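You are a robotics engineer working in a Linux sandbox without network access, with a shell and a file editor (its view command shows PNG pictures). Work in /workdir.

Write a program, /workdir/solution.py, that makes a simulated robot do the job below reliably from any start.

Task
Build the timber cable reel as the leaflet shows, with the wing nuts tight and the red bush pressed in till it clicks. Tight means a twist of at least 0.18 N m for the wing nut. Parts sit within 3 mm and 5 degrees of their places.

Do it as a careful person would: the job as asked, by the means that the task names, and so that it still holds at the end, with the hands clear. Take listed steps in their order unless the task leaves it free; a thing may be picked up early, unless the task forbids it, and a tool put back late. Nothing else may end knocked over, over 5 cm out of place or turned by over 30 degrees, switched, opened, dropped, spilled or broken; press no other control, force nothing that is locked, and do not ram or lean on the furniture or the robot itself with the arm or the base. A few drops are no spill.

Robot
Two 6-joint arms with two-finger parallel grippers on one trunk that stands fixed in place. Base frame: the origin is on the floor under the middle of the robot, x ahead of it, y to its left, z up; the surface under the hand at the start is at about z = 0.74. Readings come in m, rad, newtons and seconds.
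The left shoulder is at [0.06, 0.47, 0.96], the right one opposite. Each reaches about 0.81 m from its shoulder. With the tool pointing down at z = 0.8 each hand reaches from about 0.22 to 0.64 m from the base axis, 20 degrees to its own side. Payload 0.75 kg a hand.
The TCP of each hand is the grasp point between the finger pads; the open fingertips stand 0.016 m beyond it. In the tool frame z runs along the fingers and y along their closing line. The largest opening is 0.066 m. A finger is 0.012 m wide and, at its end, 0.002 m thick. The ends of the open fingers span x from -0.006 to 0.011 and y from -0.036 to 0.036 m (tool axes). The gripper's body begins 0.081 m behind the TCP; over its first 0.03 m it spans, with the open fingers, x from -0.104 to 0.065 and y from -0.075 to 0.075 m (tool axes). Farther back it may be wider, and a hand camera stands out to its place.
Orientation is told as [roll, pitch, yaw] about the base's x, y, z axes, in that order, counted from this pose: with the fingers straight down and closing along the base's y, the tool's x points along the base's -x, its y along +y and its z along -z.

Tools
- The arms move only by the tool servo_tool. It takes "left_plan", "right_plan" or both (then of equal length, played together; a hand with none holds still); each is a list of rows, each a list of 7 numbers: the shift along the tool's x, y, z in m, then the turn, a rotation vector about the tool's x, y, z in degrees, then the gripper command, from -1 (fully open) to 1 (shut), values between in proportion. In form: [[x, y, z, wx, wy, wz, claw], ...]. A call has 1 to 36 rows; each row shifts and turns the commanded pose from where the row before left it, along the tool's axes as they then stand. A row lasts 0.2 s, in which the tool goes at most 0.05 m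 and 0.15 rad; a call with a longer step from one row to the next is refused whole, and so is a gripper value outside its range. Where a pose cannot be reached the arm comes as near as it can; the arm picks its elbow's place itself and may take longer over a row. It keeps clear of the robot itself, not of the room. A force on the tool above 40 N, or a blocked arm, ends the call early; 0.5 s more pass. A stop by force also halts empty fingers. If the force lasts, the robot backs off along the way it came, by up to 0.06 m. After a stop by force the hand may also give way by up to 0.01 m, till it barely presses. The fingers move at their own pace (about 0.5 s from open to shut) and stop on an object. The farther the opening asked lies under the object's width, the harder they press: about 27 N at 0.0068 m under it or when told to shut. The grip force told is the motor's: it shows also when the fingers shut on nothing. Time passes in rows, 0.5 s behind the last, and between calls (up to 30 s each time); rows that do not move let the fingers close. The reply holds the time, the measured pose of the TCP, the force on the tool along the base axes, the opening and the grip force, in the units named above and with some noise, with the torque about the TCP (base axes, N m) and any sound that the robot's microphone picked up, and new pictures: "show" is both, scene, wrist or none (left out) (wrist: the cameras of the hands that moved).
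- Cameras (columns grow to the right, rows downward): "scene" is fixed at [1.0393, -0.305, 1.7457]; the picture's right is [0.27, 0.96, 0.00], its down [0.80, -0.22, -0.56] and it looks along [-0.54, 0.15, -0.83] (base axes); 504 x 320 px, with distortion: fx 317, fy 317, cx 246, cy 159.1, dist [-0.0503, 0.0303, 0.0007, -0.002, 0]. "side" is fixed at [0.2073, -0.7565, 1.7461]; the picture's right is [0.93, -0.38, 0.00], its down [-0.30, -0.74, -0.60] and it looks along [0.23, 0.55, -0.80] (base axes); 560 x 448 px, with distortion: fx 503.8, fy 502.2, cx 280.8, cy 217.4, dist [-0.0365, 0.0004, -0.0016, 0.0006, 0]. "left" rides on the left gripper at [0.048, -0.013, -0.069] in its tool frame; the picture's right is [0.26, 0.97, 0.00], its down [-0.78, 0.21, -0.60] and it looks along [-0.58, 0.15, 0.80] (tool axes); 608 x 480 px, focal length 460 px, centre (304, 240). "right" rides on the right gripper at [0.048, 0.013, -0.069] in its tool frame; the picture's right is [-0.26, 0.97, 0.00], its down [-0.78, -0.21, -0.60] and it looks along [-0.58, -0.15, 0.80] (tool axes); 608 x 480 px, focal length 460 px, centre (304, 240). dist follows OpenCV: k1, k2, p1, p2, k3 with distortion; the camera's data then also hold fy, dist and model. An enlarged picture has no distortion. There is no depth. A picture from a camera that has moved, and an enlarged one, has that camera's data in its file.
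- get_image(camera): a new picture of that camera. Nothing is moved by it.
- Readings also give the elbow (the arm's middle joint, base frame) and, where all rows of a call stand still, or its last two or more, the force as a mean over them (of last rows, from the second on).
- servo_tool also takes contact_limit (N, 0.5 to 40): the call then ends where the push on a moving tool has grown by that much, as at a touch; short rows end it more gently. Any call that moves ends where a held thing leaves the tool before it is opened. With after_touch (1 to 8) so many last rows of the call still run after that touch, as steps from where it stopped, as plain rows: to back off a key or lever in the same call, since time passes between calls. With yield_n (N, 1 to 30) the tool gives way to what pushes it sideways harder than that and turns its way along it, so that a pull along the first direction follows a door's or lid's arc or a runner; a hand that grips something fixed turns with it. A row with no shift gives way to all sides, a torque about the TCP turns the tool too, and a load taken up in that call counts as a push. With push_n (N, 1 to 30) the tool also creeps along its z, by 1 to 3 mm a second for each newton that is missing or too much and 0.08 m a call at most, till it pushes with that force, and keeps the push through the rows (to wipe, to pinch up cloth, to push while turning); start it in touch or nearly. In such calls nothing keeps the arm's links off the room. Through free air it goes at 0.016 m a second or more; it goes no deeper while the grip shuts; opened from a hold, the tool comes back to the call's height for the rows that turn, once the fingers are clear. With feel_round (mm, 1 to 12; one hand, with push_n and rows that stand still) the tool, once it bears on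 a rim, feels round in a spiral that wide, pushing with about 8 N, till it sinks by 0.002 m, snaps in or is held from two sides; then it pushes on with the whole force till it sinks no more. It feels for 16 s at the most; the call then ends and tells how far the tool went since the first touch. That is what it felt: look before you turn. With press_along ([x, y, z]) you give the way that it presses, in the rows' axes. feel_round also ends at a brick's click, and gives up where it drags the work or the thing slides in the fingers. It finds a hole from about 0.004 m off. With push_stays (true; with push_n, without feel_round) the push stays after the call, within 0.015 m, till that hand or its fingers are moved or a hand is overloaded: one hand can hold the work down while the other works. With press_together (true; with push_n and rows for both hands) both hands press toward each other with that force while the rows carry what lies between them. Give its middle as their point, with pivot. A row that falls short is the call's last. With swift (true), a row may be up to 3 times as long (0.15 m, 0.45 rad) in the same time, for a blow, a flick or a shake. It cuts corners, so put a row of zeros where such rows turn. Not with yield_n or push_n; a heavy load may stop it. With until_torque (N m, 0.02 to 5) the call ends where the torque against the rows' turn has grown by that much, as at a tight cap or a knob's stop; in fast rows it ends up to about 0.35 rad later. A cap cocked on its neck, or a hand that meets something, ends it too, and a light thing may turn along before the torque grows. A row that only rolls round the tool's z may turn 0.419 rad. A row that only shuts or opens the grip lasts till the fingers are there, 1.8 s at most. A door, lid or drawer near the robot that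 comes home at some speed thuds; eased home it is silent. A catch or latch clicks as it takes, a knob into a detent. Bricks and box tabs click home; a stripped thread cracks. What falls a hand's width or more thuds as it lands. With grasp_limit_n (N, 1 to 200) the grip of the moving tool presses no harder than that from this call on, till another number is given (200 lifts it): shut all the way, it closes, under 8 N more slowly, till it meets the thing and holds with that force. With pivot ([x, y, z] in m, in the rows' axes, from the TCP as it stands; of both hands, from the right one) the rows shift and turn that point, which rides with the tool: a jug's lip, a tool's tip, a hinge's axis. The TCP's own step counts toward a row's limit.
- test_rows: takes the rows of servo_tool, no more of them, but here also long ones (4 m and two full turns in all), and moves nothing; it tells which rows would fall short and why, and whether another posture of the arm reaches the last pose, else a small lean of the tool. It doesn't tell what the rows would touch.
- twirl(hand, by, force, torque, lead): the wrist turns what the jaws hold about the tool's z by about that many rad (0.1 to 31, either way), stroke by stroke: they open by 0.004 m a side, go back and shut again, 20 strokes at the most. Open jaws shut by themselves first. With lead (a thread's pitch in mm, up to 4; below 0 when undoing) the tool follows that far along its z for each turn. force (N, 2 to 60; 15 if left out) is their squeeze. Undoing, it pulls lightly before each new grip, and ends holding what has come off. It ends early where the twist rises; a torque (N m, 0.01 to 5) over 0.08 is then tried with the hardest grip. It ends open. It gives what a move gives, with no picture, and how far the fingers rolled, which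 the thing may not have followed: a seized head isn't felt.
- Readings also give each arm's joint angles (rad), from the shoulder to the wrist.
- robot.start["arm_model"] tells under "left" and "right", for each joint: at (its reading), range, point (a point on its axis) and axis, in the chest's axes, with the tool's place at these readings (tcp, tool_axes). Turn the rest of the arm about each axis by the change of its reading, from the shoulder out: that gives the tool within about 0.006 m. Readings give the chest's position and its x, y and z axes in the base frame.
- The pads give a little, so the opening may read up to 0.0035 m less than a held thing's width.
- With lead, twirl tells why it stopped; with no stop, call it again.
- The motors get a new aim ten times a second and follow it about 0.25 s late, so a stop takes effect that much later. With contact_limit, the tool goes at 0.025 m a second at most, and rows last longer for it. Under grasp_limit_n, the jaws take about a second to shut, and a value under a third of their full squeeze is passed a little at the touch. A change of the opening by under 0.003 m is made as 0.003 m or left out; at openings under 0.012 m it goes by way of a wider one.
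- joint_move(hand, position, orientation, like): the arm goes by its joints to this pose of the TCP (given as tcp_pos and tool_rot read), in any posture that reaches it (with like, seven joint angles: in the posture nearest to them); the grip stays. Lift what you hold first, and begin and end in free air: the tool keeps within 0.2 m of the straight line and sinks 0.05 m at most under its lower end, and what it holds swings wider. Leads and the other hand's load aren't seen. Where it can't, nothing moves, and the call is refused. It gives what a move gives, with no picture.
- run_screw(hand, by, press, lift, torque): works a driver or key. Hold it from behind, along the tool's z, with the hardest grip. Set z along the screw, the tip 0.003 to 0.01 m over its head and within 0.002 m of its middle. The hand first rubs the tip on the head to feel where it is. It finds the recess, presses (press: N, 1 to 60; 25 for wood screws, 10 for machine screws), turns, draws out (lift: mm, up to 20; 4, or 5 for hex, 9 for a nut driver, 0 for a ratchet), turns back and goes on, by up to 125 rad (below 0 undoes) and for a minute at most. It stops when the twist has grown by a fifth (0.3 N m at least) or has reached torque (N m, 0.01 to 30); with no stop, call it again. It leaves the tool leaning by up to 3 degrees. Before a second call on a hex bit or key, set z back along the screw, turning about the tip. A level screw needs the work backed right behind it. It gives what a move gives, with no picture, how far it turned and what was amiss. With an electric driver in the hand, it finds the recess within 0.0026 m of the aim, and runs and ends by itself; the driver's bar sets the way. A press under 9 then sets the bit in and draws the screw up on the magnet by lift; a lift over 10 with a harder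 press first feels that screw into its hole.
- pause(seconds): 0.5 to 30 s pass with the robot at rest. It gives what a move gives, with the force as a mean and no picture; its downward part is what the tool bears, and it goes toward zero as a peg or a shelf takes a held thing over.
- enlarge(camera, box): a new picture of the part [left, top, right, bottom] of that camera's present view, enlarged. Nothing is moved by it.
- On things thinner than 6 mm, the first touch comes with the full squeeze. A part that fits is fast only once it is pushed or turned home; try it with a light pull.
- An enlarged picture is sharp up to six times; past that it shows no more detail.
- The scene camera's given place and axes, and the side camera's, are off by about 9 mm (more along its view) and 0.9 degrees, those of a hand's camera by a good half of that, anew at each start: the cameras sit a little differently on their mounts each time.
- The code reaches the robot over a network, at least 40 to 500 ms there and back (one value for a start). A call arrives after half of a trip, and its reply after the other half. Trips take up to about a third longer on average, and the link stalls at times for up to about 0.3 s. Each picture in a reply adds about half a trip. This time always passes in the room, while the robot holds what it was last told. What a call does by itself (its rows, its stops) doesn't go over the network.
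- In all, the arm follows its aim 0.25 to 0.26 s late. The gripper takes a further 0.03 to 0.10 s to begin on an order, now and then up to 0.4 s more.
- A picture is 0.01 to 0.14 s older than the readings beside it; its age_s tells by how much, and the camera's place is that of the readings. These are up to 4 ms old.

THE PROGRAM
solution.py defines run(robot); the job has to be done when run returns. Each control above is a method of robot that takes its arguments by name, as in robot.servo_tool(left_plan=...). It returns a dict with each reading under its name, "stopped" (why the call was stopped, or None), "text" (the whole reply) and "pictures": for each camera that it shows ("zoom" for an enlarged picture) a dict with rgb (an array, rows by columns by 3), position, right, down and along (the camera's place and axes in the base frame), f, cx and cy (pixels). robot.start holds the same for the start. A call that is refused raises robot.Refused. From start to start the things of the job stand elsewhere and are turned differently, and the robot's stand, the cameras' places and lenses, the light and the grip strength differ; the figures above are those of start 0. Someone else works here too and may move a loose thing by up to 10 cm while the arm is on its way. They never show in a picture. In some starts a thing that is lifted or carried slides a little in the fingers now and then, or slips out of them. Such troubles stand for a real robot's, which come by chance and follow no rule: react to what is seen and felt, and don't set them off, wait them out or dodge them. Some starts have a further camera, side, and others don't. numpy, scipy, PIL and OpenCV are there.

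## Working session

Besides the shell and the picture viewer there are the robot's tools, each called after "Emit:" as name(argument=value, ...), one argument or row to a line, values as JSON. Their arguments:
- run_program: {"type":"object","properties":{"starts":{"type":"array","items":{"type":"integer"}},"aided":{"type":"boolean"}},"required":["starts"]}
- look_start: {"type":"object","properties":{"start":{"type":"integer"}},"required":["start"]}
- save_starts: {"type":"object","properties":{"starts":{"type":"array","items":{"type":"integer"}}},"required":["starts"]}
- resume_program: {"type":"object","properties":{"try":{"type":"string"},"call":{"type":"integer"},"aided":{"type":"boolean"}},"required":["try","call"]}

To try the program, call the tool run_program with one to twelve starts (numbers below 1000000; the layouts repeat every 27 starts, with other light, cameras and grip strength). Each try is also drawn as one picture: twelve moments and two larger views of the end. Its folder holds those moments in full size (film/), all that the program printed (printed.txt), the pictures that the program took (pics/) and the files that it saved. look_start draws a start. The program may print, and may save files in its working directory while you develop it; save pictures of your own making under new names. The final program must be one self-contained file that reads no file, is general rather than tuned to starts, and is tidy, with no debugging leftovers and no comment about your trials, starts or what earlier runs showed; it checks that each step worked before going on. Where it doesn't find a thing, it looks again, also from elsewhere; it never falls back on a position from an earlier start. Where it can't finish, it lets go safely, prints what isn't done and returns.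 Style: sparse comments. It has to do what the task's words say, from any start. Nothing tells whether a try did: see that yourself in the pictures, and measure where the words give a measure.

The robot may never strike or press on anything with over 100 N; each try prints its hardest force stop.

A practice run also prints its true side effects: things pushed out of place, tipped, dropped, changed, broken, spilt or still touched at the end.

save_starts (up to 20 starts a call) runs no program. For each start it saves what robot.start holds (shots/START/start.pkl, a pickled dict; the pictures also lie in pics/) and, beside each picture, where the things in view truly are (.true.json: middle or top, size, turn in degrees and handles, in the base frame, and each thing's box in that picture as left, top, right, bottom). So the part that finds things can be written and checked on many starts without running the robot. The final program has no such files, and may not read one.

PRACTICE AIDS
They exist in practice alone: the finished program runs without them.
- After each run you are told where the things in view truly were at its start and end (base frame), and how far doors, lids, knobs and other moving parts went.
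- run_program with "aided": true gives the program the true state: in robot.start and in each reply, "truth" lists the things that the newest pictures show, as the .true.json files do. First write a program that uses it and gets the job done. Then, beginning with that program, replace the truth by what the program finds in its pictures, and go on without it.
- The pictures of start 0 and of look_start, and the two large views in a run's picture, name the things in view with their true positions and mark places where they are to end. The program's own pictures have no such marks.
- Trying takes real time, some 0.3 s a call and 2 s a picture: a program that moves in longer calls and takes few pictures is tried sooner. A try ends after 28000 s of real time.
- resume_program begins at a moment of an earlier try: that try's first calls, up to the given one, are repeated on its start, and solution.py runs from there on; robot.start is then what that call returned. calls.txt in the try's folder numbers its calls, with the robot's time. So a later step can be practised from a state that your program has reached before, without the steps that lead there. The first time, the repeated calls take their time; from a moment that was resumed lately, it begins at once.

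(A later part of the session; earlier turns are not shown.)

```bash
cd /workdir; cat src/e_calib.py src/f_site.py
```

```text
# ---------------------------------------------------------------- calibration

ERROR_SPREAD = np.r_[np.full(6, 0.035), np.full(3, 5 * MM), np.full(3, 0.008), 0.002, 0.004, 0.006, 0.006]
LOOSE = [0.05, 0.05, 0.02, 0.06, 0.06, 0.1]


def in_wood(view):
    """The view with only the wood showing."""
    plain = copy.copy(view)
    plain.soft, plain.grains = np.repeat(3 * blur(view.hue('wood'), 1.5)[..., None], 3, 2), {}
    return plain


def rough_lower(view, T, reach):
    """The lower flange from a guess within reach, by a camera whose pose is not trusted."""
    plain = in_wood(view)
    T = best_pose([plain], OUTLINE, [T], square(reach, 5 * MM), 5)[1]
    T = Fit([plain], OUTLINE, T, [0.05, 0.05, 0.015, 0.04, 0.04, 0.01], (20, 10, 5)).T
    T = Fit([view], RIM, T, LOOSE, (5, 3, 2)).T
    turns = [best_pose([view], LOWER, [T @ flat(0, 0, 0, a)], np.zeros((1, 3)), 3) for a in np.arange(-45, 45, 2) * DEG]
    U = max(turns, key=lambda turn: turn[0])[1]
    starts = [(U @ flat(0, 0, 0, a), reaches) for a in (0, -0.04, 0.04) for reaches in ((3, 2, 2), (10, 6, 4, 2.5, 2))]
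    return max((Fit([view], LOWER, U, LOOSE, reaches) for U, reaches in starts), key=lambda fit: fit.share)


class Calibration:
    """Works out the errors of both arms' readings from their sightings of the lower flange."""

    def __init__(self, arms, flange):
        self.arms, self.flange, self.sightings = arms, flange, {}

    def add(self, view, T):
        if not self.sightings:
            self.flange = flat(T[0, 3], T[1, 3], BENCH, yaw_of(T))
        self.sightings[view] = inv(view.camera) @ T

    def misses(self, arms):
        out = []
        for view, seen in self.sightings.items():
            if view.arm in arms:
                T = view.arm.true(view.q, view.load) @ view.arm.mount() @ seen
                d = gap(T @ flat(0, 0, PLY), self.flange @ flat(0, 0, PLY))
                d[5] = wrap(d[5], np.pi / 4)
                out.append(d / np.array([0.4 * MM, 0.4 * MM, 0.5 * MM, 0.004, 0.004, 0.005]))
        return np.array(out)

    def solve(self, arms):
        def residuals(p):
            for k, arm in enumerate(arms):
                arm.error = p[3 + 16 * k:19 + 16 * k].copy()
            self.flange = flat(p[0], p[1], BENCH, p[2])
            kept = (p[:3] - start[:3]) / (1e-4 if arms[0] is not self.arms[0] else 1.0)
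            return np.concatenate([kept] + [arm.error / ERROR_SPREAD for arm in arms] + [self.misses(arms).ravel()])

        start = np.concatenate([self.flange[:2, 3], [yaw_of(self.flange)]] + [arm.error for arm in arms])
        scale = np.concatenate([np.full(3, 0.01)] + [ERROR_SPREAD] * len(arms))
        residuals(least_squares(residuals, start, x_scale=scale, loss='soft_l1', f_scale=2, ftol=1e-3, max_nfev=12).x)

    def revise(self, views):
        """Fits the flange anew in each picture, beginning where all of them together put it."""
        for view in views:
            view.refresh()
        trials = [[Fit([view], LOWER, self.flange @ flat(0, 0, 0, turn), LOOSE, (5, 3, 2, 2)) for view in views]
                  for turn in (0, np.pi / 4)]
        turned = int(np.argmax([sum(fit.share for fit in fits) for fits in trials]))
        self.flange = self.flange @ flat(0, 0, 0, turned * np.pi / 4)
        for view, fit in zip(views, trials[turned]):
            self.sightings.pop(view, None)
            if fit.share > 0.68 and fit.seen > 150:
                self.sightings[view] = inv(view.camera) @ fit.T

    def stations(self, arm, count, seed):
        """Postures to see the flange from that together tell most about the arm's errors."""
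        rng, found, target = np.random.default_rng(seed), [], at(self.flange) + Z * 0.03
        for _ in range(4000):
            R = rot(np.r_[rng.normal(size=2) * 0.45, 0]) @ downward(rng.uniform(-np.pi, np.pi))
            T = arm.viewpoint(target, R, rng.uniform(0.27, 0.42), 130)
            steep = unit(at(T @ arm.lens) - target)[2] > 0.68 and R[2, 2] < -0.6
            q = arm.solve(T, 0.08) if steep and T[2, 3] > 0.97 and 0.24 < T[0, 3] < 0.56 else None
            if len(found) == 70:
                break
            if q is not None:
                _, axes, points = arm.chain(q)
                found.append((q, np.vstack([np.cross(axes, target - points).T / MM, axes.T / 0.008])))
        known, chosen = np.diag(np.r_[np.full(6, 0.035), 0.03, 0.03, 1e-4, 1e-3, 1e-3, 0.1] ** -2.0), []
        for _ in range(min(count, len(found))):
            gains = [np.c_[J, np.diag([1 / MM] * 3 + [125] * 3)] for _, J in found]
            best = int(np.argmax([np.linalg.slogdet(known + J.T @ J)[1] for J in gains]))
            known += gains[best].T @ gains[best]
            chosen.append(found.pop(best)[0])
        chosen.sort(key=lambda q: q[5], reverse=bool(arm.q[5] > 0))
        return chosen


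# ---------------------------------------------------------------- finding parts

WORK_LOW, WORK_HIGH = np.array([0.14, -0.84]), np.array([0.9, 0.76])


class Part:
    """A loose part and where it was seen."""

    def __init__(self, kind, T, rest, score=1.0):
        self.kind, self.T, self.rest, self.score = kind, T, rest, score
        self.failed = []

    @property
    def middle(self):
        return put(self.T, self.kind.middle)

    def seated(self, seen, support):
        """The resting pose on that support which is nearest to a seen pose."""
        R = seen[:3, :3] @ self.rest.T[:3, :3].T
        T = flat(0, 0, support, np.arctan2(R[1, 0] - R[0, 1], R[0, 0] + R[1, 1])) @ self.rest.T
        return moved(T, (put(seen, self.kind.middle) - put(T, self.kind.middle)) * (1, 1, 0))


def from_above(view, image, low, cell, size, z):
    """The image laid on the level z, with rows along x and columns along y."""
    R, t = view.camera[:3, :3].T, np.r_[low, z] - view.eye
    K = np.array([[view.f, 0, view.centre[0]], [0, view.f, view.centre[1]], [0, 0, 1]])
    H = K @ R @ np.stack([Y * cell, X * cell, t], 1)
    rows, columns = np.ogrid[:size[0], :size[1]]
    ahead = H[2, 0] * columns + H[2, 1] * rows + H[2, 2] > 0.02
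    laid = cv2.warpPerspective(image, H, (int(size[1]), int(size[0])), flags=cv2.INTER_LINEAR | cv2.WARP_INVERSE_MAP)
    return laid * (ahead[..., None] if laid.ndim == 3 else ahead)


def outline_matches(view, kind, rest, support, window=None, count=6):
    """Poses at which a top of this outline is brighter than what lies round it."""
    cell, z = np.clip(rest.extent / 16, 1 * MM, 3 * MM), support + rest.level
    reach = 1.25 * (view.eye[2] - z)
    border = view.on_level(np.array([(0, 0), (1, 0), (0, 1), (1, 1)]) * view.size, z)[:, :2]
    low = np.max([WORK_LOW, view.eye[:2] - reach, border.min(0) - kind.radius] + ([window[0]] if window else []), 0)
    high = np.min([WORK_HIGH, view.eye[:2] + reach, border.max(0) + kind.radius] + ([window[1]] if window else []), 0)
    size = ((high - low) / cell).astype(int)
    if size.min() < 20:
        return []
    bright = np.log(view.rgb.max(2).astype(np.float32) + 12)
    laid = blur(from_above(view, blur(bright, max(0.5, 0.4 * cell * view.f / reach)), low, cell, size, z), 0.7)
    slope = np.stack([cv2.Sobel(laid, cv2.CV_32F, *d, scale=0.125) for d in ((0, 1), (1, 0))], -1)
    shown = cv2.erode(from_above(view, view.open, low, cell, size, z).astype(np.float32), np.ones((3, 3)))
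    slope = blur(slope * (shown / (np.linalg.norm(slope, axis=2) + 0.03))[..., None], 0.9)
    half = int(rest.extent / cell) + 2
    scores = []
    for yaw in rest.yaws:
        R = rot(Z * yaw)
        kernel = np.zeros((2 * half + 1, 2 * half + 1, 2), np.float32)
        spots = np.round((rest.outline.points @ R.T)[:, :2] / cell).astype(int) + half
        np.add.at(kernel, tuple(spots.T), (np.cross(Z, rest.outline.along) @ R.T)[:, :2] / len(spots))
        scores.append(sum(cv2.filter2D(slope[..., k], -1, kernel[..., k], borderType=cv2.BORDER_CONSTANT) for k in (0, 1)))
    best = np.max(scores, axis=0)
    peaks = np.argwhere((best > 0.33) & (best == cv2.dilate(best, np.ones((half + 1,) * 2))))
    peaks = sorted(map(tuple, peaks), key=lambda peak: -best[peak])[:count]
    return [(flat(*(low + np.array(peak) * cell), support, rest.yaws[np.argmax([s[peak] for s in scores])]) @ rest.T,
             float(best[peak])) for peak in peaks]


def wooden_discs(view):
    """Middles of the flanges without a blue hub, for a camera whose pose is only roughly known."""
    cell = 8 * MM
    size = ((WORK_HIGH - WORK_LOW) / cell).astype(int)
    wood, blue, shown = (from_above(view, blur(mask, 1.5), WORK_LOW, cell, size, BENCH + PLY).astype(np.float32)
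                         for mask in (view.hue('wood'), view.hue('blue'), view.open))
    radii = np.hypot(*np.ogrid[-20:21, -20:21]) * cell

    def share(mask, zone):
        kernel = (zone / zone.sum()).astype(np.float32)
        return cv2.filter2D(mask, -1, kernel) / np.maximum(cv2.filter2D(shown, -1, kernel), 0.6)

    score = share(wood, radii < 0.112) - share(wood, (radii > 0.13) & (radii < 0.16)) - 10 * share(blue, radii < 0.06)
    peaks = np.argwhere((score > 0.55) & (score == cv2.dilate(score, np.ones((25, 25)))))
    return [(score[tuple(peak)], flat(*(WORK_LOW + peak * cell), BENCH)) for peak in peaks]


def has_colour(view, kind, rest, T):
    """Whether the top of the part, at that pose, has the colour that it should."""
    top = rest.outline.points + np.cross(Z, rest.outline.along) * min(rest.extent / 9, 3 * MM) + Z * rest.level
    points = put(T @ inv(rest.T), top)
    uv = view.project(points[view.shows(points)])
    if len(uv) < 0.5 * len(points):
        return False
    if kind is UPPER:
        hub = view.project(put(T, polygon(16.5 * MM, 31 * MM, 20)))
        return sample(view.hue('blue'), hub).mean() > 0.3
    wood, red, blue = (sample(view.hue(name), uv).mean() for name in ('wood', 'red', 'blue'))
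    return {'wood': wood > 0.6, 'red': red > 0.6, 'steel': wood + red + blue < 0.5}[kind.colour]


def find_parts(views, kind, rests, supports, window=None, others=()):
    """The parts of that kind in the pictures, the surest first."""
    found = []
    for view, rest, support in itertools.product(views, rests, supports):
        for T, match in outline_matches(view, kind, rest, support, window, kind.count + 2):
            if has_colour(view, kind, rest, T):
                fit = Fit([view], kind.shape, T, [4 * MM, 4 * MM, 3 * MM, 0.015, 0.015, 0.1], (5, 3, 2), others)
                part = Part(kind, fit.T, rest, match * fit.share)
                part.T = part.seated(fit.T, support)
                found += [part] * (part.score > 0.3 and fit.seen > 20)
    parts, apart = [], min(kind.radius, 16 * MM) * 1.1
    for part in sorted(found, key=lambda part: -part.score):
        twin = next((other for other in parts if norm((other.middle - part.middle)[:2]) < apart), None)
        if twin is None:
            parts.append(part)
        elif twin.rest is part.rest and norm(twin.middle - part.middle) < 6 * MM:
            twin.score += 0.15 * part.score
    return sorted(parts, key=lambda part: -part.score)


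# ---------------------------------------------------------------- the bench and what stands on it

CELL = 2 * MM
GRID = np.round((WORK_HIGH - WORK_LOW) / CELL).astype(int)
CELLS = np.stack(np.meshgrid(*(WORK_LOW[k] + np.arange(GRID[k]) * CELL for k in (0, 1)), indexing='ij'), -1)
RACK = Shape(1).bulk(box((-93, 93), (-111, 111), (0, 6))).bulk(box((-79, 79), (-96, 96), (0, 20)))
BOARD = Shape(1).bulk(box((-24, 81), (-111, 111), (0, 8)))
for across in (-0.09, -0.03, 0.03, 0.09):
    BOARD.bulk(cylinder(7 * MM, 0, 15.5 * MM) + Y * across).bulk(cylinder(3 * MM, 0, 14.5 * MM) + (0.06, across, 0))


def cell_of(points):
    index = np.round((np.asarray(points)[..., :2] - WORK_LOW) / CELL).astype(int)
    return tuple(np.moveaxis(np.clip(index, 0, GRID - 1), -1, 0))


def grown(image, radius):
    n = 2 * int(round(radius / CELL)) + 1
    return cv2.dilate(image, cv2.getStructuringElement(cv2.MORPH_ELLIPSE, (n, n)))


def depth_in(mask):
    return cv2.distanceTransform(mask.astype(np.uint8), cv2.DIST_L2, 5) * CELL


def largest(mask):
    count, labels, stats, _ = cv2.connectedComponentsWithStats(mask.astype(np.uint8))
    return labels == 1 + np.argmax(stats[1:, 4]) if count > 1 else mask


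def distance_to(point):
    return np.linalg.norm(CELLS - point[:2], axis=2)


def paint(things):
    """The height over the bench of (shape, pose) pairs."""
    heights = np.zeros(GRID, np.float32)
    hulls = [put(T, hull) for shape, T in things for hull in shape.hulls]
    for hull in sorted(hulls, key=lambda hull: hull[:, 2].max()):
        outline = np.round((hull[:, 1::-1] - WORK_LOW[::-1]) / CELL * 16).astype(np.int32)
        cv2.fillConvexPoly(heights, cv2.convexHull(outline), float(hull[:, 2].max() - BENCH), shift=4)
    return heights


class Bench:
    """Where the bench top was seen, and how high the leaflet stands."""

    def __init__(self):
        self.plain, self.white, self.shown = (np.zeros(GRID) for _ in range(3))
        self.tints = {}

    def laid(self, view):
        colours = from_above(view, blur(view.rgb, 1.5), WORK_LOW, CELL, GRID, BENCH)
        near = distance_to(view.eye) < 1.3 * (view.eye[2] - BENCH)
        r, g, b = np.moveaxis(np.log(blur(colours, 1.0) + 4), 2, 0)
        return np.stack([g - r, g - b], -1), g, near & (from_above(view, view.open, WORK_LOW, CELL, GRID, BENCH) > 0.99)

    def learn_tint(self, views, flange):
        """The bench's colour for one camera, from round the lower flange."""
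        ring = np.abs(distance_to(at(flange)) - 0.145) < 0.012
        samples = np.vstack([tint[ring & shown] for tint, _, shown in map(self.laid, views)])
        counts = [(np.abs(samples - tint).max(1) < 0.03).sum() for tint in samples[::50]]
        self.tints[views[0].arm] = samples[::50][np.argmax(counts)]

    def add(self, view):
        tint, light, shown = self.laid(view)
        off = np.abs(tint - self.tints[view.arm]).max(2)
        if (shown & (off < 0.05)).sum() > 1500:
            light = light - np.median(light[shown & (off < 0.05)])
            self.plain += shown & (off < 0.06) & (light > -0.55) & (light < 0.35)
            self.white += shown & (off < 0.3) & (light > 0.3)
            self.shown += shown

    def top(self, footprints):
        """The cells that are bench, given those on which known things stand."""
        known = (self.plain > 0) | (grown(footprints.astype(np.uint8), 10 * MM) > 0)
        return largest(depth_in(depth_in(~known) < 6 * MM) > 10 * MM)

    def leaflet(self, top):
        flanked = (np.cumsum(top, axis=1) > 0) & (np.cumsum(top[:, ::-1], axis=1) > 0)[:, ::-1]
        paper = largest(depth_in((self.white > 0.3 * self.shown) & ~top & flanked) > 8 * MM)
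        behind = np.cumsum(grown(paper.astype(np.uint8), 12 * MM), axis=0) > 0
        return np.minimum(np.cumsum(behind & ~top, axis=0) * CELL * 3.5, 0.34).astype(np.float32) * ~top


class Room:
    """The room that a hand has above a map of heights."""

    def __init__(self, heights):
        self.layers = {margin: grown(heights, margin * MM) + BENCH for margin in (2, 6, 10, 20)}

    def over(self, points, margin):
        return float((points[:, 2] - self.layers[margin][cell_of(points)]).min())

    def cost(self, T, opening):
        """How tight it is for the hand at T; infinite where it would touch."""
        tips, body = hand_at(T, opening)
        if self.over(tips, 2) < -0.4 * MM or self.over(body, 6) < 3 * MM:
            return np.inf
        return (0.8 * (self.over(tips, 6) < -0.4 * MM) + 0.2 * (self.over(tips, 10) < -0.4 * MM)
                + 0.6 * (self.over(body, 10) < 8 * MM) + 0.2 * (self.over(body, 20) < 14 * MM))


def hand_at(T, opening):
    return (put(T, np.vstack(fingers(FINGER_SKIN, opening))),
            put(T, np.vstack([PALM_SKIN] + fingers(KNUCKLE_SKIN, opening))))
```

```bash
cd /workdir; cat src/g_hands.py; cat src/x_collect.py; cat dev/hook.py dev/lib.py dev/show.py dev/t8.py dev/t_s.py
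```

```text
# ---------------------------------------------------------------- handling

BACK = pose((0, 0, -45 * MM))
UPPER_SEAT = flat(0, 0, DECK - PLY)
DECK_SHAPE = upper_flange().shape
for rod in RODS:
    rod_end(DECK_SHAPE, rod, PLY + 4 * MM, ROD_TOP - DECK + PLY)


class Lost(Trouble):
    """A part is not where it was thought to be."""

    def __init__(self, part, place):
        super().__init__('the %s was lost from sight' % part.kind.name)
        self.part, self.place = part, place


class Workplace:
    """What stands on the bench, and the moves of the hands among it."""

    def __init__(self, robot):
        self.robot = robot
        self.right, self.left = self.arms = [Arm(robot, 'right'), Arm(robot, 'left')]
        self.bench, self.top, self.reel = Bench(), None, None
        self.ground = np.full(GRID, 0.16, np.float32)
        self.loose, self.built = [], []

    @property
    def decked(self):
        return any(kind is UPPER for kind, _ in self.built)

    def things(self, without=None):
        loose = [(part.kind.shape, part.T) for part in self.loose if part is not without and part.T is not None]
        return loose + [(kind.shape, self.reel @ seat) for kind, seat in self.built]

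    def heights(self, without=None):
        reel = [] if self.reel is None else [(LOWER, self.reel)]
        return np.maximum(self.ground, paint(reel + self.things(without)))

    def access(self, arm, room, T, opening):
        """What it costs the arm to work at T; infinite where it cannot."""
        q = arm.solve(T)
        if q is None:
            return np.inf
        cost = (np.arccos(np.clip(-T[2, 2], -1, 1)) ** 2 + 3 * max(0.55 - q[4], 0) + max(abs(q[3]) - 1.2, 0)
                + 0.02 * q[5] ** 2 + 2 * max(abs(q[5]) - 2.5, 0) + 3 * max(2.05 - arm.rest - q[2], 0))
        cost += room.cost(T, opening)
        if cost < np.inf and any(arm.solve(U) is None for U in (T @ BACK, moved(T, Z * 0.035), moved(T, -Z * 0.01))):
            return np.inf
        return cost if cost < np.inf and room.cost(T @ BACK, opening) < np.inf else np.inf

    def go(self, arm, goal, **options):
        """Takes the hand, and what it holds, over everything to the goal."""
        for other in self.arms:
            if other is not arm and not other.parked and not options.pop('beside', False):
                self.park(other)
        room, start, end = Room(self.heights(arm.part)), arm.tool, arm.solve(goal, -0.06)
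        cargo = np.zeros((1, 3)) if arm.part is None else put(arm.held, arm.part.kind.skin)

        def clearance(q, margin):
            T = arm.true(q)
            return room.over(np.vstack(hand_at(T, max(arm.width, arm.opening)) + (put(T, cargo),)), margin)

        lowest = min(start[2, 3], goal[2, 3])
        for height in [] if end is None else lowest + np.arange(0, 0.33, 0.025):
            try:
                up, down = arm.rise(start, height), arm.rise(goal, height)
                middle = arm.across(up[-1] if up else arm.q, down[-1] if down else end)
            except Trouble:
                break
            if all(clearance(q, 20) > 16 * MM for q in [up[-1] if up else arm.q] + middle):
                slanted = [q for T, path in ((start, up), (goal, down)) for q in path
                           if norm((at(arm.true(q)) - at(T))[:2]) > 5 * MM]
                if all(clearance(q, 2) > 0 for q in slanted):
                    if not arm.follow(up + middle + down[-2::-1] + [end] * bool(down), **options):
                        raise Trouble('the %s arm was stopped on its way' % arm.side)
                    return
        raise Trouble('the %s hand finds no free way' % arm.side)

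    def park(self, arm):
        if not arm.parked:
            self.go(arm, pose((0.26, -0.5 * arm.mirror, 1.03), downward(0.3 * arm.mirror)), beside=True)
            arm.parked = True

    def view_of(self, arm, target, distance, turn=0.0, **options):
        """A picture of the target from about that far above it, or None if the arm cannot get one."""
        room, choices = Room(self.heights(arm.part) + 0.03), []
        for yaw, pitch in itertools.product((0, 0.5, -0.5, 1.1, -1.1), (-0.4, -0.2, 0, 0.2, 0.4, 0.6)):
            T = arm.viewpoint(target, downward(bearing(target - arm.base) + turn + yaw, pitch), distance, 150)
            if arm.solve(T, 0.03) is not None and room.cost(T, OPENING) == 0:
                choices.append((abs(yaw) * 0.4 + abs(pitch + 0.3), T))
        if not choices:
            return None
        arm.opening = OPENING
        self.go(arm, min(choices, key=lambda choice: choice[0])[1], rest=1, show='wrist', **options)
        return arm.look()

    def see(self, view, part, reach=10 * MM):
        """The part's pose as this picture has it, or None."""
        kind, others = part.kind, self.things(part)
        guess = best_pose([view], kind.shape, [part.T], square(reach, max(1.2 * MM, reach / 12)), 3, others)[1]
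        tilt = 0.008 if part.rest is kind.rests[0] else 0.08
        spread = [5 * MM, 5 * MM, 5 * MM, tilt, tilt, 0.01 if kind.is_round and tilt < 0.01 else 0.15]
        towards = unit(view.eye - part.middle)
        fits = [Fit([view], kind.shape, moved(guess, towards * d * MM), spread, (9, 5, 3, 2), others, pivot=kind.middle)
                for d in (0, -5, 5)]
        fit = max(fits, key=lambda fit: fit.share)
        log('  see', kind.name, round(fit.share, 2), fit.seen, gap(fit.T, part.T) * 1e3)
        snap('see', view, [(kind.shape, fit.T)], others)
        return fit.T if fit.share > 0.5 and fit.seen > 25 else None

    def see_reel(self, view, held=(), reach=6 * MM):
        """The reel's pose as this picture has it, or None."""
        shape, seat = (DECK_SHAPE, UPPER_SEAT) if self.decked else (LOWER, np.eye(4))
        others = [thing for thing in self.things(view.arm.part) if thing[0] is not UPPER.shape or not self.decked]
        others += list(held)
        guess = best_pose([view], shape, [self.reel @ seat], square(reach, max(1.5 * MM, reach / 12)), 3, others)[1]
        fits = [Fit([view], shape, T, [4 * MM, 4 * MM, 3 * MM, 0.006, 0.006, 0.03], (8, 5, 3, 2), others, pivot=Z * PLY)
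                for T in (guess, self.reel @ seat)]
        fit = max(fits, key=lambda fit: fit.share)
        log('  reel', round(fit.share, 2), fit.seen, gap(fit.T, self.reel @ seat) * 1e3)
        snap('reel', view, [(shape, fit.T)] + list(held), others)
        return fit.T @ inv(seat) if fit.share > 0.5 and fit.seen > 60 else None

    def see_held(self, arm, view):
        """Finds how the part lies in the fingers."""
        self.check_hold(arm)
        kind, contact, axes = arm.part.kind, arm.grasp.contact, view.tool[:3, :3]
        known = view.tool @ arm.held
        spread = [3 * MM, 0.8 * MM, 3 * MM, 0.012, 0.04, 0.015]
        turns = [known @ pose(contact) @ pose(R=rot(arm.held[1, :3] * a * DEG)) @ pose(-contact) for a in range(-24, 25, 6)]
        slid = best_pose([view], kind.shape, turns, square(12 * MM, 1.5 * MM) @ axes[:, [0, 2, 1]].T, 4)[1]
        fits = [Fit([view], kind.shape, T, spread, (12, 7, 4, 2.5, 2), axes=axes, pivot=contact) for T in (known, slid)]
        fit = fits[fits[1].share > fits[0].share + 0.12]
        log('  held', [round(f.share, 2) for f in fits], fit.seen, gap(inv(view.tool) @ fit.T @ pose(contact), arm.held @ pose(contact)) * 1e3)
        snap('held', view, [(kind.shape, fit.T)], ())
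        if fit.share > 0.4 and fit.seen > 15:
            arm.held = inv(view.tool) @ fit.T
        return kind.shape, view.tool @ arm.held

    def check_hold(self, arm):
        if not -5 * MM < arm.width - arm.grasp.width < 2 * MM:
            part, place = arm.part, at(arm.tool)
            log('  width', arm.width)
            if arm.width > 2 * MM:
                raise Trouble('the %s sits badly in the fingers' % part.kind.name)
            arm.part, arm.load, part.T = None, 0.0, None
            raise Lost(part, place)

    def pick(self, arm, part, grasp):
        kind = part.kind
        log('pick', arm.side, kind.name, at(part.T) * 1e3, 'tilt', round(grasp.tilt / DEG), 'q', arm.solve(part.T @ grasp.T))
        arm.opening = grasp.opening
        self.go(arm, part.T @ grasp.T @ BACK, rest=1, show='wrist')
        seen = self.see(arm.look(), part)
        if seen is None:
            place, part.T = part.middle, None
            raise Lost(part, place)
        goal = seen @ grasp.T
        flush = kind is WASHER and self.heights(part)[cell_of(put(goal, (PAD, 0.016, TIP)))] > seen[2, 3] - BENCH - 5 * MM
        arm.glide(goal @ pose((0, 0, -10 * MM)), 0.018)
        arm.settle(goal @ pose((0, 0, -10 * MM)), within=1.3 * MM, upright=3 * MM, tries=3)
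        if flush:
            arm.touch_down(goal)
        else:
            arm.glide(goal, 0.01)
            arm.settle(goal, within=1.3 * MM, upright=min(1.2 * MM + kind.radius / 40, 2.5 * MM), tries=4)
        miss = gap(arm.tool, goal)
        if norm(miss[:3]) > 5 * MM:
            part.failed.append(grasp)
            raise Trouble('the fingers do not get round the %s' % kind.name)
        arm.opening = 0
        arm.send([np.zeros(6)] * 2)
        contact = put(inv(arm.tool) @ seen, grasp.contact) * (1, 0, 1)
        R = (inv(arm.tool) @ seen)[:3, :3]
        R = swing(R @ grasp.T[:3, 1], Y) @ R
        arm.part, arm.grasp, arm.held = part, grasp, pose(contact - R @ grasp.contact, R)
        log('  grip', round(arm.width * 1e3, 1), arm.reply[arm.side + '_grasp_force'], miss * 1e3)
        if abs(arm.width - grasp.width + 1.5 * MM) > 3.2 * MM:
            arm.part = None
            part.failed.append(grasp)
            raise Trouble('the fingers missed the %s' % kind.name)
        lifted = moved(arm.tool, Z * 0.03)
        arm.load = kind.weight
        arm.glide(lifted, 0.012)
        self.check_hold(arm)

    def let_go(self, arm, room=6 * MM):
        """Opens the fingers and draws them back; gives the pose that the part had."""
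        T, start = arm.tool @ arm.held, arm.tool
        arm.grip(min(arm.grasp.width + 2 * room, OPENING))
        arm.part, arm.load = None, 0.0
        arm.glide(arm.raised(start @ BACK, 0), 0.015)
        return T

    def set_down(self, arm, goal, rest):
        part = arm.part
        log('set', arm.side, at(goal) * 1e3, 'q', arm.solve(goal @ inv(arm.held)))
        self.go(arm, moved(goal @ inv(arm.held), Z * 0.03), rest=1, show='wrist')
        self.see_held(arm, arm.look())
        tool = goal @ inv(arm.held)
        arm.glide(moved(tool, Z * 7 * MM), 0.015)
        arm.settle(moved(tool, Z * 7 * MM), within=3 * MM, upright=3 * MM, tries=2)
        arm.touch_down(tool)
        self.check_hold(arm)
        part.rest, part.failed = rest, []
        part.T = part.seated(self.let_go(arm), (goal @ inv(rest.T))[2, 3])

    def spots(self, part, arms, taken=None, count=7):
        """Free places for the part within reach of those arms, with their costs."""
        heights, radius = self.heights(part), part.rest.extent if part.kind is not TUBE else 0.013
        free = depth_in(self.top & (heights == 0) & (True if taken is None else ~taken))
        cost = 25 * np.maximum(radius + 0.035 - free, 0) + 6 * np.maximum(0.1 - depth_in(heights < 0.06), 0)
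        cost[free < radius + 0.008] = np.inf
        levels = np.zeros(GRID)
        if self.decked and part.kind in (WASHER, NUT):
            deck = (np.abs(distance_to(at(self.reel)) - 0.099) < CELL) & (grown(heights, 0.028) < DECK + 3 * MM)
            cost[deck], levels[deck] = 0, DECK
        for arm in arms:
            span = distance_to(arm.base)
            cost += (12 if arm is self.right else 5) * np.maximum(span - 0.5, 0) + 5 * np.maximum(0.4 - span, 0)
        found = []
        while len(found) < count and cost.min() < 4:
            best = np.unravel_index(cost.argmin(), cost.shape)
            found.append((float(cost[best]), np.r_[CELLS[best], BENCH + levels[best]]))
            cost[distance_to(CELLS[best]) < 0.03] = np.inf
        return found

    def takes(self, arm, room, part, grasps):
        costs = [(self.access(arm, room, part.T @ grasp.T, grasp.opening) + grasp.cost + 2 * part.failed.count(grasp), grasp)
                 for grasp in grasps]
        return sorted((pair for pair in costs if pair[0] < np.inf), key=lambda pair: pair[0])

    def shift(self, part, arms, rest, goals):
        """Moves the part to the best of the (cost, pose) goals that one of the arms can manage."""
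        room, choices = Room(self.heights(part)), []
        for arm in arms:
            for cost, grasp in self.takes(arm, room, part, part.kind.grasps):
                tilt = np.arccos(np.clip(-(rest.T @ grasp.T)[2, 2], -1, 1))
                choices += [(cost + more + tilt ** 2, cost + more, arm, grasp, goal) for more, goal in goals if tilt < 1.65]
        best = np.inf, None
        for least, cost, arm, grasp, goal in sorted(choices, key=lambda choice: choice[0])[:6000]:
            if least > best[0] - 0.25:
                break
            cost += self.access(arm, room, goal @ grasp.T, grasp.opening)
            if cost < best[0]:
                best = cost, arm, grasp, goal
        if best[1] is None:
            return False
        log('shift cost', round(best[0], 2))
        self.pick(best[1], part, best[2])
        self.set_down(best[1], best[3], rest)
        return True


def stands(spots, rest, step=15):
    return [(cost, flat(*spot, yaw) @ rest.T) for cost, spot in spots for yaw in np.arange(0, 360, step) * DEG]

import sys,pickle; sys.path.insert(0,'/workdir/dev')
from hook import Logged
def run(robot):
    robot=Logged(robot)
    np.set_printoptions(precision=1,suppress=True,linewidth=170)
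    log=open('dbg.txt','w'); tags={}
    def P(*a): print(*a,file=log,flush=True)
    def tag(n): tags.setdefault(n,[]).append(robot.n); pickle.dump((tags,[a.error for a in arms]),open('tags.pkl','wb'))
    T={}
    for t in robot.start['truth']: T.setdefault(t['name'],[]).append(t)
    F=flat(*T['lower flange'][0]['centre'][:2],BENCH)
    R,L=arms=[Arm(robot,'right'),Arm(robot,'left')]
    cal=Calibration(arms)
    def park(a): a.travel(pose((.27,-.47*a.mirror,1.05),downward(0)),1.0)
    park(L)
    for a in arms:
        for k,q in enumerate(cal.stations(a,at(F)+Z*.03,8)):
            a.set_opening([.066,.066,.044,.026,.066,.013,.044,.066][k])
            a.follow(a.arc(a.q,q),rest=1,show='wrist'); v=a.look(); tag('cal')
            f=rough_lower(v,F,.05); P(a.side,round(f.share,2),gap(f.T,F)*1e3)
            if f.share>.65: cal.add(v,f.T); cal.solve(); F=cal.flange()
        a.doubt=21
        P(cal.misses())
        for x,y in((.36,.08),(.58,.08),(.58,.32),(.36,.32),(.36,.56),(.56,.56)):
            tg=np.array([x,-y*a.mirror,BENCH])
            for pitch in(0,.2,.4,.6):
                V=a.viewpoint(tg,downward(bearing(tg-a.base),pitch-.15),.42,150)
                if a.solve(V) is not None: a.travel(V,rest=1,show='wrist'); tag('survey'); break
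        park(a)
    def zoom(a,v,p,half):
        u=v.project(np.array(p)); h=np.array([half*608/480,half]); u=np.clip(u,h,[608,480]-h)
        robot.enlarge(camera=a.side,box=[int(b) for b in np.r_[u-h,u+h]])
    def close(a,name,p,dist,half,n=3,zs=(),floor=.9):
        p=np.array(p); done=[]
        for yaw in(0,1.3,-1.3,.7,-.7,2,-2):
            for pitch in((.35,0,.6,-.2) if len(done)%2 else (-.2,0,.35,.6)):
                V=a.viewpoint(p,downward(bearing(p-a.base)+yaw,pitch),dist,130)
                if a.solve(V) is not None and V[2,3]>floor and V[0,3]<p[0]+.03:
                    a.travel(V,.95); e=[gap(V,a.tool)]
                    for _ in range(4): e.append(a.settle(V,tries=1))
                    P(name,' '.join('(%.1f %.1f %.1f|%.0f)'%(*(d[:3]*1e3),norm(d[3:])*1e3) for d in e))
                    v=a.look(); tag(name); done.append(1)
                    if half: zoom(a,v,p,half); tag(name+'z')
                    for z in zs: zoom(a,v,z,60); tag(name+'z')
                    break
            if len(done)==n: break
    close(R,'flange',put(F,(0,0,PLY)),.26,60,3,[put(F,(-.06,-.04,PLY)),put(F,RODS[2]+Z*.115)],.92)
    close(R,'tube',np.array(T['spindle tube'][0]['centre'])+Z*.02,.22,0,3,floor=.89)
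    U=np.array(T['upper flange'][0]['centre'])
    close(R,'upper',U,.26,120,3)
    red=[]
    v=View(robot.start['pictures']['scene']); n,lab,st,cen=cv2.connectedComponentsWithStats(v.hue('red').astype(np.uint8))
    red=[v.on_level(c,.755) for c,s in zip(cen[1:],st[1:]) if 10<s[4]<400]; red=[p for p in red if .25<p[0]<.62 and -.7<p[1]<0]
    if red: close(R,'bush',red[0],.2,0,1,floor=.86)
    if red:
        v=R.look(); m=v.hue('red'); ys,xs=np.nonzero(m)
        if len(xs):
            p=v.on_level([np.median(xs),np.median(ys)],.755)
            for pitch in(.9,.75,.6):
                V=R.viewpoint(p,downward(bearing(p-R.base),pitch),.22,200)
                if R.solve(V) is not None: R.travel(V,.93); v=R.look(); tag('bush'); zoom(R,v,p,70); tag('bushz'); break
    park(R)
    S=np.array([t['centre'] for t in T['stave']]); s0=S[np.argmin(S[:,0]+S[:,1])]
    close(L,'stave',s0+(0,.052,.04),.2,120,3,floor=.89)
    W=np.array(T['thick washer'][0]['centre'])
    close(L,'washer',W,.2,60,2,floor=.87)
    if 'wing nut' in T: close(L,'nut',T['wing nut'][0]['centre'],.2,60,3,floor=.87)
    park(L)
    # hand sees hand
    H=np.array([.36,-.05,1.0]); L.travel(L.viewpoint(H+Z*.06,downward(bearing(H-L.base),.95),.34,170))
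    for yaw in(-1.1,-.3,.5,1.3,2.1):
        R.travel(pose(H,downward(bearing(H-R.base)+yaw))); L.look(); tag('hand')
    park(L)
    # drag
    k=int(np.argmin([norm(put(F,r)-R.base) for r in RODS])); rod=put(F,RODS[k]+Z*.08); b=bearing(rod-R.base)
    G=next(G for G in(pose(rod,downward(b,p)) for p in(0,.2,.4,.6)) if R.solve(moved(G,Z*.08)) is not None)
    R.set_opening(.04); R.travel(moved(G,Z*.08),.97); R.glide(G); P('rod',R.settle(G)*1e3); R.look(); tag('rod')
    R.set_opening(0); R.send([np.zeros(6)]); P(R.reply['text']); R.look(); tag('rod')
    G2=moved(G,-heading(b)*.06); R.glide(G2,.01); P('drag',gap(G2,R.tool)*1e3,R.reply['text']); R.look(); tag('rod')
    R.set_opening(.04); R.send([np.zeros(6)]); R.glide(moved(G2,Z*.09)); R.look(); tag('rod')
    park(R)
import pickle, time
class Logged:
    """Wraps the robot and logs every call."""
    def __init__(s, robot, n0=0):
        s._r=robot; s.start=robot.start; s.Refused=robot.Refused; s.n=n0; s._f=open('log.pkl','wb'); s.t0=time.time(); s.npic=0
        s._dump('start',{},robot.start)
    def _dump(s,name,k,r):
        q={a:b for a,b in r.items() if a!='pictures'}
        q['pictures']={c:{a:b for a,b in p.items() if a!='rgb'} for c,p in r.get('pictures',{}).items()}
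        for c in q['pictures']: q['pictures'][c]['sum']=int(r['pictures'][c]['rgb'][::7,::7].sum()); s.npic+=1
        pickle.dump((s.n,name,k,q),s._f); s._f.flush()
    def __getattr__(s,name):
        f=getattr(s._r,name)
        def g(**k):
            r=f(**k); s.n+=1; s._dump(name,k,r); return r
        return g
def load(run, pics=True):
    import glob, cv2, os, json, numpy as np
    d=run if '/' in run else '/workdir/runs/'+run
    L=[]
    with open(d+'/log.pkl','rb') as f:
        while True:
            try: L.append(pickle.load(f))
            except EOFError: break
    files={}
    for j in sorted(glob.glob(d+'/pics/*.json'),key=lambda x:int(os.path.basename(x).split('_')[0])):
        if j.endswith('true.json'): continue
        files.setdefault(os.path.basename(j).split('_')[1][:-5],[]).append((j[:-5]+'.png',json.load(open(j))))
    for n,name,k,r in L:
        for c,p in r['pictures'].items():
            fl=files.get(c,[])
            for i,(fn,js) in enumerate(fl):
                if np.allclose(js['position'],p['position'],atol=1e-6) and abs(js['cx']-p['cx'])<.06 and abs(js.get('age_s',0)-p.get('age_s',0))<1e-6:
                    p['file']=fn; del fl[:i+1]; break
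    return L
def pic(p):
    import cv2
    q=dict(p); q['rgb']=cv2.imread(p['file'])[...,::-1].copy(); return q
import glob
_src=''.join(open(f).read()+'\n' for f in sorted(glob.glob('/workdir/src/[a-w]_*.py')))
open('/tmp/_lib_src.py','w').write(_src)
exec(compile(_src,'/tmp/_lib_src.py','exec'))
from hook import load,pic
import pickle,sys
np.set_printoptions(precision=2,suppress=True,linewidth=170)
class Fake:
    def __init__(s,start): s.start=start
from lib import *
def canvas(v,scale=2,gamma=1):
    i=v.rgb[...,::-1]
    if gamma!=1: i=(255*(i/255.)**gamma).astype(np.uint8)
    return cv2.resize(np.ascontiguousarray(i),None,fx=scale,fy=scale,interpolation=cv2.INTER_CUBIC)
def dots(img,v,P,scale=2,col=(0,0,255),r=1):
    for u in v.project(P):
        if np.all(np.abs(u)<3000): cv2.circle(img,tuple(int(x) for x in np.round(((u+.5)*scale-.5)*16)),int(16*r),col,-1,cv2.LINE_AA,4)
    return img
def over(v,items,scale=2,gamma=1,others=(),r=1):
    img=canvas(v,scale,gamma)
    for k,(s,T) in enumerate(items): dots(img,v,put(T,v.edges(s,T,others)[0]),scale,[(0,0,255),(0,255,0),(255,0,0),(255,0,255)][k%4],r)
    return img
def crop(img,v,P,half,scale):
    u=((v.project(np.array(P))+.5)*scale).astype(int); h=int(half*scale)
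    img=cv2.copyMakeBorder(img,h,h,h,h,cv2.BORDER_CONSTANT); u=np.clip(u,0,[img.shape[1]-2*h,img.shape[0]-2*h])
    return img[u[1]:u[1]+2*h,u[0]:u[0]+2*h].copy()
def grid(ims,cols,out='/workdir/v/a.png'):
    ims=list(ims)
    while len(ims)%cols: ims.append(ims[0]*0)
    cv2.imwrite(out,np.vstack([np.hstack(ims[i:i+cols]) for i in range(0,len(ims),cols)]))
def truth(r):
    T={}
    for t in r['truth']: T.setdefault(t['name'],[]).append(t)
    return T
def rectify(v,O,U,V,ur,vr,ppm,gamma=1,step=10):
    """plane through O, axes U (right), V (up); ranges in mm"""
    us=np.arange(ur[0],ur[1],1/ppm); vs=np.arange(vr[1],vr[0],-1/ppm)
    P=O+us[None,:,None]*U*MM+vs[:,None,None]*V*MM
    uv=v.project(P).astype(np.float32); i=cv2.remap(canvas(v,1,gamma),uv[...,0],uv[...,1],cv2.INTER_CUBIC)
    o=i.copy()
    if step:
      for a in np.arange(np.ceil(ur[0]/step)*step,ur[1],step):
        x=int(round((a-ur[0])*ppm)); cv2.line(o,(x,0),(x,len(vs)),(0,255,0) if a else (0,0,255),1); cv2.putText(i,'%d'%a,(x+1,10),0,.33,(0,255,255),1);cv2.putText(o,'%d'%a,(x+1,10),0,.33,(0,255,255),1)
      for a in np.arange(np.ceil(vr[0]/step)*step,vr[1],step):
        y=int(round((vr[1]-a)*ppm)); cv2.line(o,(0,y),(len(us),y),(0,255,0) if a else (0,0,255),1); cv2.putText(i,'%d'%a,(0,y-1),0,.33,(0,255,255),1);cv2.putText(o,'%d'%a,(0,y-1),0,.33,(0,255,255),1)
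    return cv2.addWeighted(i,.65,o,.35,0)
from show import *
class Run:
    def __init__(s,run):
        s.L=load(run); s.R={n:r for n,_,_,r in s.L}; s.K={n:k for n,_,k,_ in s.L}
        s.tags,err=pickle.load(open(f'/workdir/runs/{run}/tags.pkl','rb')); s.start=s.L[0][3]
        s.arms={k:Arm(Fake(s.start),k) for k in('right','left')}
        for a,e in zip(s.arms.values(),err): a.error=e; a.doubt=11
        s.T=truth(s.start)
    def view(s,n):
        r=s.R[n]; c=next(iter(r['pictures'])); side=s.K[n]['camera'] if c=='zoom' else c
        a=s.arms[side]; m=n
        while side+'_tcp_pos' not in s.R[m]: m-=1
        a.read(s.R[m]); return View(pic(r['pictures'][c]),a)
    def views(s,t): return [s.view(n) for n in s.tags.get(t,[])]
from t8 import *
import time
ims=[]
for run in('008_start0','008_start4','008_start15','008_start22'):
    r=Run(run); t=r.T['lower flange'][0]; F=flat(*t['centre'][:2],BENCH,t['yaw']*DEG); things=[(LOWER,F)]; P={}
    for kind,ri,sup in((TUBE,0,0),(STAVE,0,6),(UPPER,0,0),(WASHER,0,16),(NUT,1,3),(BUSH,0,0)):
        t=time.time(); P[kind]=ps=find_parts(r.views('survey'),kind,[kind.rests[ri]],[BENCH+sup*MM])
        print(kind.name,round(time.time()-t,1),' '.join('%.2f'%p.score for p in ps),[(p.middle*1e3).round() for p in ps[:2]] if kind is TUBE else '')
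        things+=[(kind.shape,p.T) for p in ps[:kind.count]]
    c=np.mean([at(p.T) for p in P[STAVE][:8]],0); w=np.mean([at(p.T) for p in P[WASHER][:4]],0)
    things+=[(RACK,flat(c[0],c[1],BENCH)),(BOARD,flat(w[0],w[1],BENCH))]
    t=time.time(); B=Bench()
    for side in r.arms:
        B.learn_tint([v for v in r.views('cal') if v.arm.side==side],F)
    for v in r.views('survey')+r.views('cal'): B.add(v)
    H=paint(things); top=B.top(H>0); Lf=B.leaflet(top); print(time.time()-t,B.tints.values())
    i=np.stack([top*90+np.minimum(B.plain,5)*20,np.sqrt(H)*600,Lf*700],-1).clip(0,255).astype(np.uint8)[::-1,::-1]; ims.append(i)
grid(ims,2)
```

View /workdir/start0/pics/000_side.png

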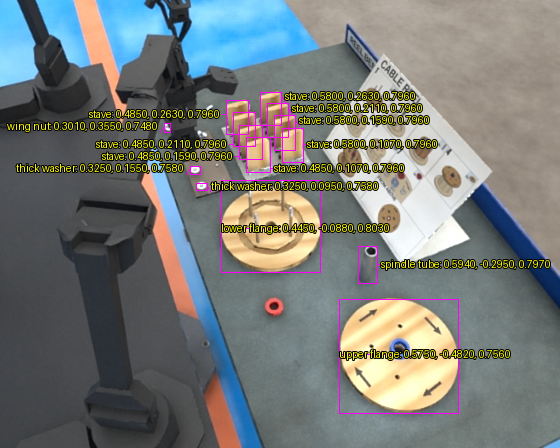

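View /workdir/start0/pics/000_scene.png

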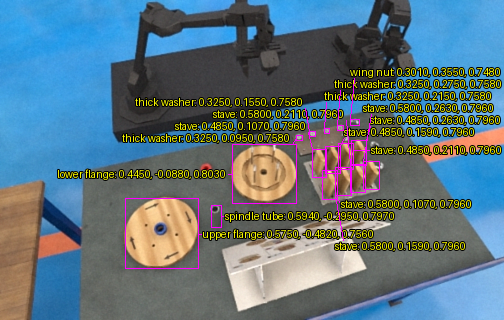

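```bash
cd /workdir; cat dev/lay.py | head -50; cat dev/tab.py; cd dev; python3 tab.py 2>&1 | head -40
```

```text
from show import *
import json,glob
ims=[]
for s in range(27):
    st=pickle.load(open(f'/workdir/shots/{s}/start.pkl','rb'))
    v=View(st['pictures']['scene'])
    ppm=.3
    xs=np.arange(900,100,-1/ppm); ys=np.arange(560,-720,-1/ppm)
    P=np.stack(np.broadcast_arrays(xs[:,None]*MM,ys[None]*MM,.75),-1)
    uv=v.project(P).astype(np.float32); i=cv2.remap(canvas(v,1),uv[...,0],uv[...,1],cv2.INTER_CUBIC)
    px=lambda p:(int((560-p[1]*1e3)*ppm),int((900-p[0]*1e3)*ppm))
    for side in('left','right'):
        a=Arm(Fake(st),side); cv2.circle(i,px(a.base),int(575*ppm),(0,255,255),1)
    cv2.putText(i,str(s),(3,18),0,.7,(0,0,255),2); ims.append(i)
grid(ims,4)
import json,glob,pickle,numpy as np
for s in range(27):
    T={}
    for f in glob.glob(f'shots/{s}/pics/*.true.json'):
        for t in json.load(open(f))['things']: T.setdefault(t['name'],{})[tuple(t['centre'])]=t
    st=pickle.load(open(f'shots/{s}/start.pkl','rb'))
    R=np.array([.06,-.47]);Lf=np.array([.06,.47])
    g=lambda n:[np.array(k) for k in T.get(n,{})]
    d=lambda n,S:[round(float(np.linalg.norm(k[:2]-S)),2) for k in g(n)]
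    F=g('lower flange')
    print(s,'F',F[0] if F else None,d('lower flange',R),d('lower flange',Lf),'tube',[k[:2].tolist() for k in g('spindle tube')],d('spindle tube',R),'up',[k[:2].tolist() for k in g('upper flange')],d('upper flange',R),'st',min(d('stave',Lf)or[0]),max(d('stave',Lf)or[0]),sorted({t['yaw'] for t in T.get('stave',{}).values()}),round(st['chest position'][2],3))
Traceback (most recent call last):
  File "/workdir/dev/tab.py", line 6, in <module>
    st=pickle.load(open(f'shots/{s}/start.pkl','rb'))
                   ~~~~^^^^^^^^^^^^^^^^^^^^^^^^^^^^^
FileNotFoundError: [Errno 2] No such file or directory: 'shots/0/start.pkl'
```

```bash
cd /workdir; python3 dev/tab.py 2>&1 | head -40; cat >> dev/lib.py <<'E'
def log(*a): pass
def snap(*a,**k): pass
E
cd dev; python3 lay.py; python3 -c "
import cv2;i=cv2.imread('/workdir/v/a.png');print(i.shape)"
```

```text
0 F [ 0.445 -0.088  0.803] [0.54] [0.68] tube [[0.594, -0.295]] [0.56] up [[0.575, -0.482]] [0.52] st 0.47 0.63 [-90.0] 0.96
1 F [ 0.362 -0.129  0.803] [0.46] [0.67] tube [[0.592, -0.309]] [0.56] up [[0.457, -0.491]] [0.4] st 0.45 0.63 [-90.0] 0.96
2 F [ 0.457 -0.185  0.803] [0.49] [0.77] tube [[0.483, -0.374]] [0.43] up [[0.397, -0.571]] [0.35] st 0.48 0.66 [-90.0] 0.96
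3 F [ 0.567 -0.13   0.803] [0.61] [0.79] tube [[0.604, -0.306]] [0.57] up [[0.524, -0.478]] [0.46] st 0.54 0.7 [-90.0] 0.96
4 F [ 0.455 -0.069  0.803] [0.56] [0.67] tube [[0.524, -0.25]] [0.51] up [[0.431, -0.45]] [0.37] st 0.47 0.63 [-90.0] 0.96
5 F [ 0.483 -0.142  0.803] [0.54] [0.74] tube [[0.596, -0.313]] [0.56] up [[0.54, -0.539]] [0.48] st 0.5 0.66 [-90.0] 0.96
6 F [ 0.375 -0.053  0.803] [0.52] [0.61] tube [[0.542, -0.159]] [0.57] up [[0.383, -0.382]] [0.33] st 0.41 0.56 [-90.0] 0.96
7 F [ 0.439 -0.16   0.803] [0.49] [0.74] tube [[0.484, -0.394]] [0.43] up [[0.452, -0.564]] [0.4] st 0.45 0.63 [-90.0] 0.96
8 F [ 0.466 -0.104  0.803] [0.55] [0.7] tube [[0.521, -0.289]] [0.5] up [[0.451, -0.467]] [0.39] st 0.47 0.63 [-90.0] 0.96
9 F [ 0.48  -0.1    0.803] [0.56] [0.71] tube [[0.629, -0.286]] [0.6] up [[0.447, -0.385]] [0.4] st 0.47 0.63 [-90.0] 0.96
10 F [ 0.434 -0.148  0.803] [0.49] [0.72] tube [[0.569, -0.332]] [0.53] up [[0.507, -0.575]] [0.46] st 0.45 0.63 [-90.0] 0.96
11 F [ 0.43  -0.114  0.803] [0.51] [0.69] tube [[0.591, -0.218]] [0.59] up [[0.595, -0.518]] [0.54] st 0.47 0.63 [-90.0] 0.96
12 F [ 0.511 -0.146  0.803] [0.56] [0.76] tube [[0.489, -0.301]] [0.46] up [[0.597, -0.549]] [0.54] st 0.5 0.66 [-90.0] 0.96
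13 F [ 0.437 -0.057  0.803] [0.56] [0.65] tube [[0.564, -0.258]] [0.55] up [[0.411, -0.462]] [0.35] st 0.41 0.56 [-90.0] 0.96
14 F [0.388 0.041 0.803] [0.61] [0.54] tube [[0.58, -0.067]] [0.66] up [[0.491, -0.333]] [0.45] st 0.38 0.52 [-90.0] 0.96
15 F [ 0.446 -0.106  0.803] [0.53] [0.69] tube [[0.558, -0.263]] [0.54] up [[0.414, -0.513]] [0.36] st 0.43 0.59 [-90.0] 0.96
16 F [ 0.444 -0.107  0.803] [0.53] [0.69] tube [[0.512, -0.302]] [0.48] up [[0.508, -0.489]] [0.45] st 0.43 0.59 [-90.0] 0.96
17 F [ 0.513 -0.205  0.803] [0.52] [0.81] tube [[0.54, -0.417]] [0.48] up [[0.521, -0.592]] [0.48] st 0.52 0.7 [-90.0] 0.96
18 F [ 0.438 -0.192  0.803] [0.47] [0.76] tube [[0.542, -0.354]] [0.5] up [[0.379, -0.623]] [0.35] st 0.48 0.66 [-90.0] 0.96
19 F [ 0.43  -0.15   0.803] [0.49] [0.72] tube [[0.559, -0.314]] [0.52] up [[0.407, -0.557]] [0.36] st 0.45 0.63 [-90.0] 0.96
20 F [ 0.316 -0.107  0.803] [0.44] [0.63] tube [[0.499, -0.197]] [0.52] up [[0.401, -0.438]] [0.34] st 0.39 0.56 [-90.0] 0.96
21 F [ 0.455 -0.198  0.803] [0.48] [0.78] tube [[0.57, -0.378]] [0.52] up [[0.407, -0.524]] [0.35] st 0.48 0.66 [-90.0] 0.96
22 F [ 0.496 -0.094  0.803] [0.58] [0.71] tube [[0.611, -0.276]] [0.58] up [[0.403, -0.486]] [0.34] st 0.47 0.63 [-90.0] 0.96
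23 F [ 0.417 -0.102  0.803] [0.51] [0.67] tube [[0.579, -0.219]] [0.58] up [[0.4, -0.438]] [0.34] st 0.43 0.59 [-90.0] 0.96
24 F [ 0.489 -0.077  0.803] [0.58] [0.7] tube [[0.596, -0.255]] [0.58] up [[0.435, -0.525]] [0.38] st 0.47 0.63 [-90.0] 0.96
25 F [0.505 0.029 0.803] [0.67] [0.63] tube [[0.517, -0.128]] [0.57] up [[0.448, -0.378]] [0.4] st 0.44 0.58 [-90.0] 0.96
26 F [ 0.516 -0.08   0.803] [0.6] [0.71] tube [[0.602, -0.294]] [0.57] up [[0.595, -0.504]] [0.54] st 0.47 0.63 [-90.0] 0.96
(1680, 1536, 3)
```

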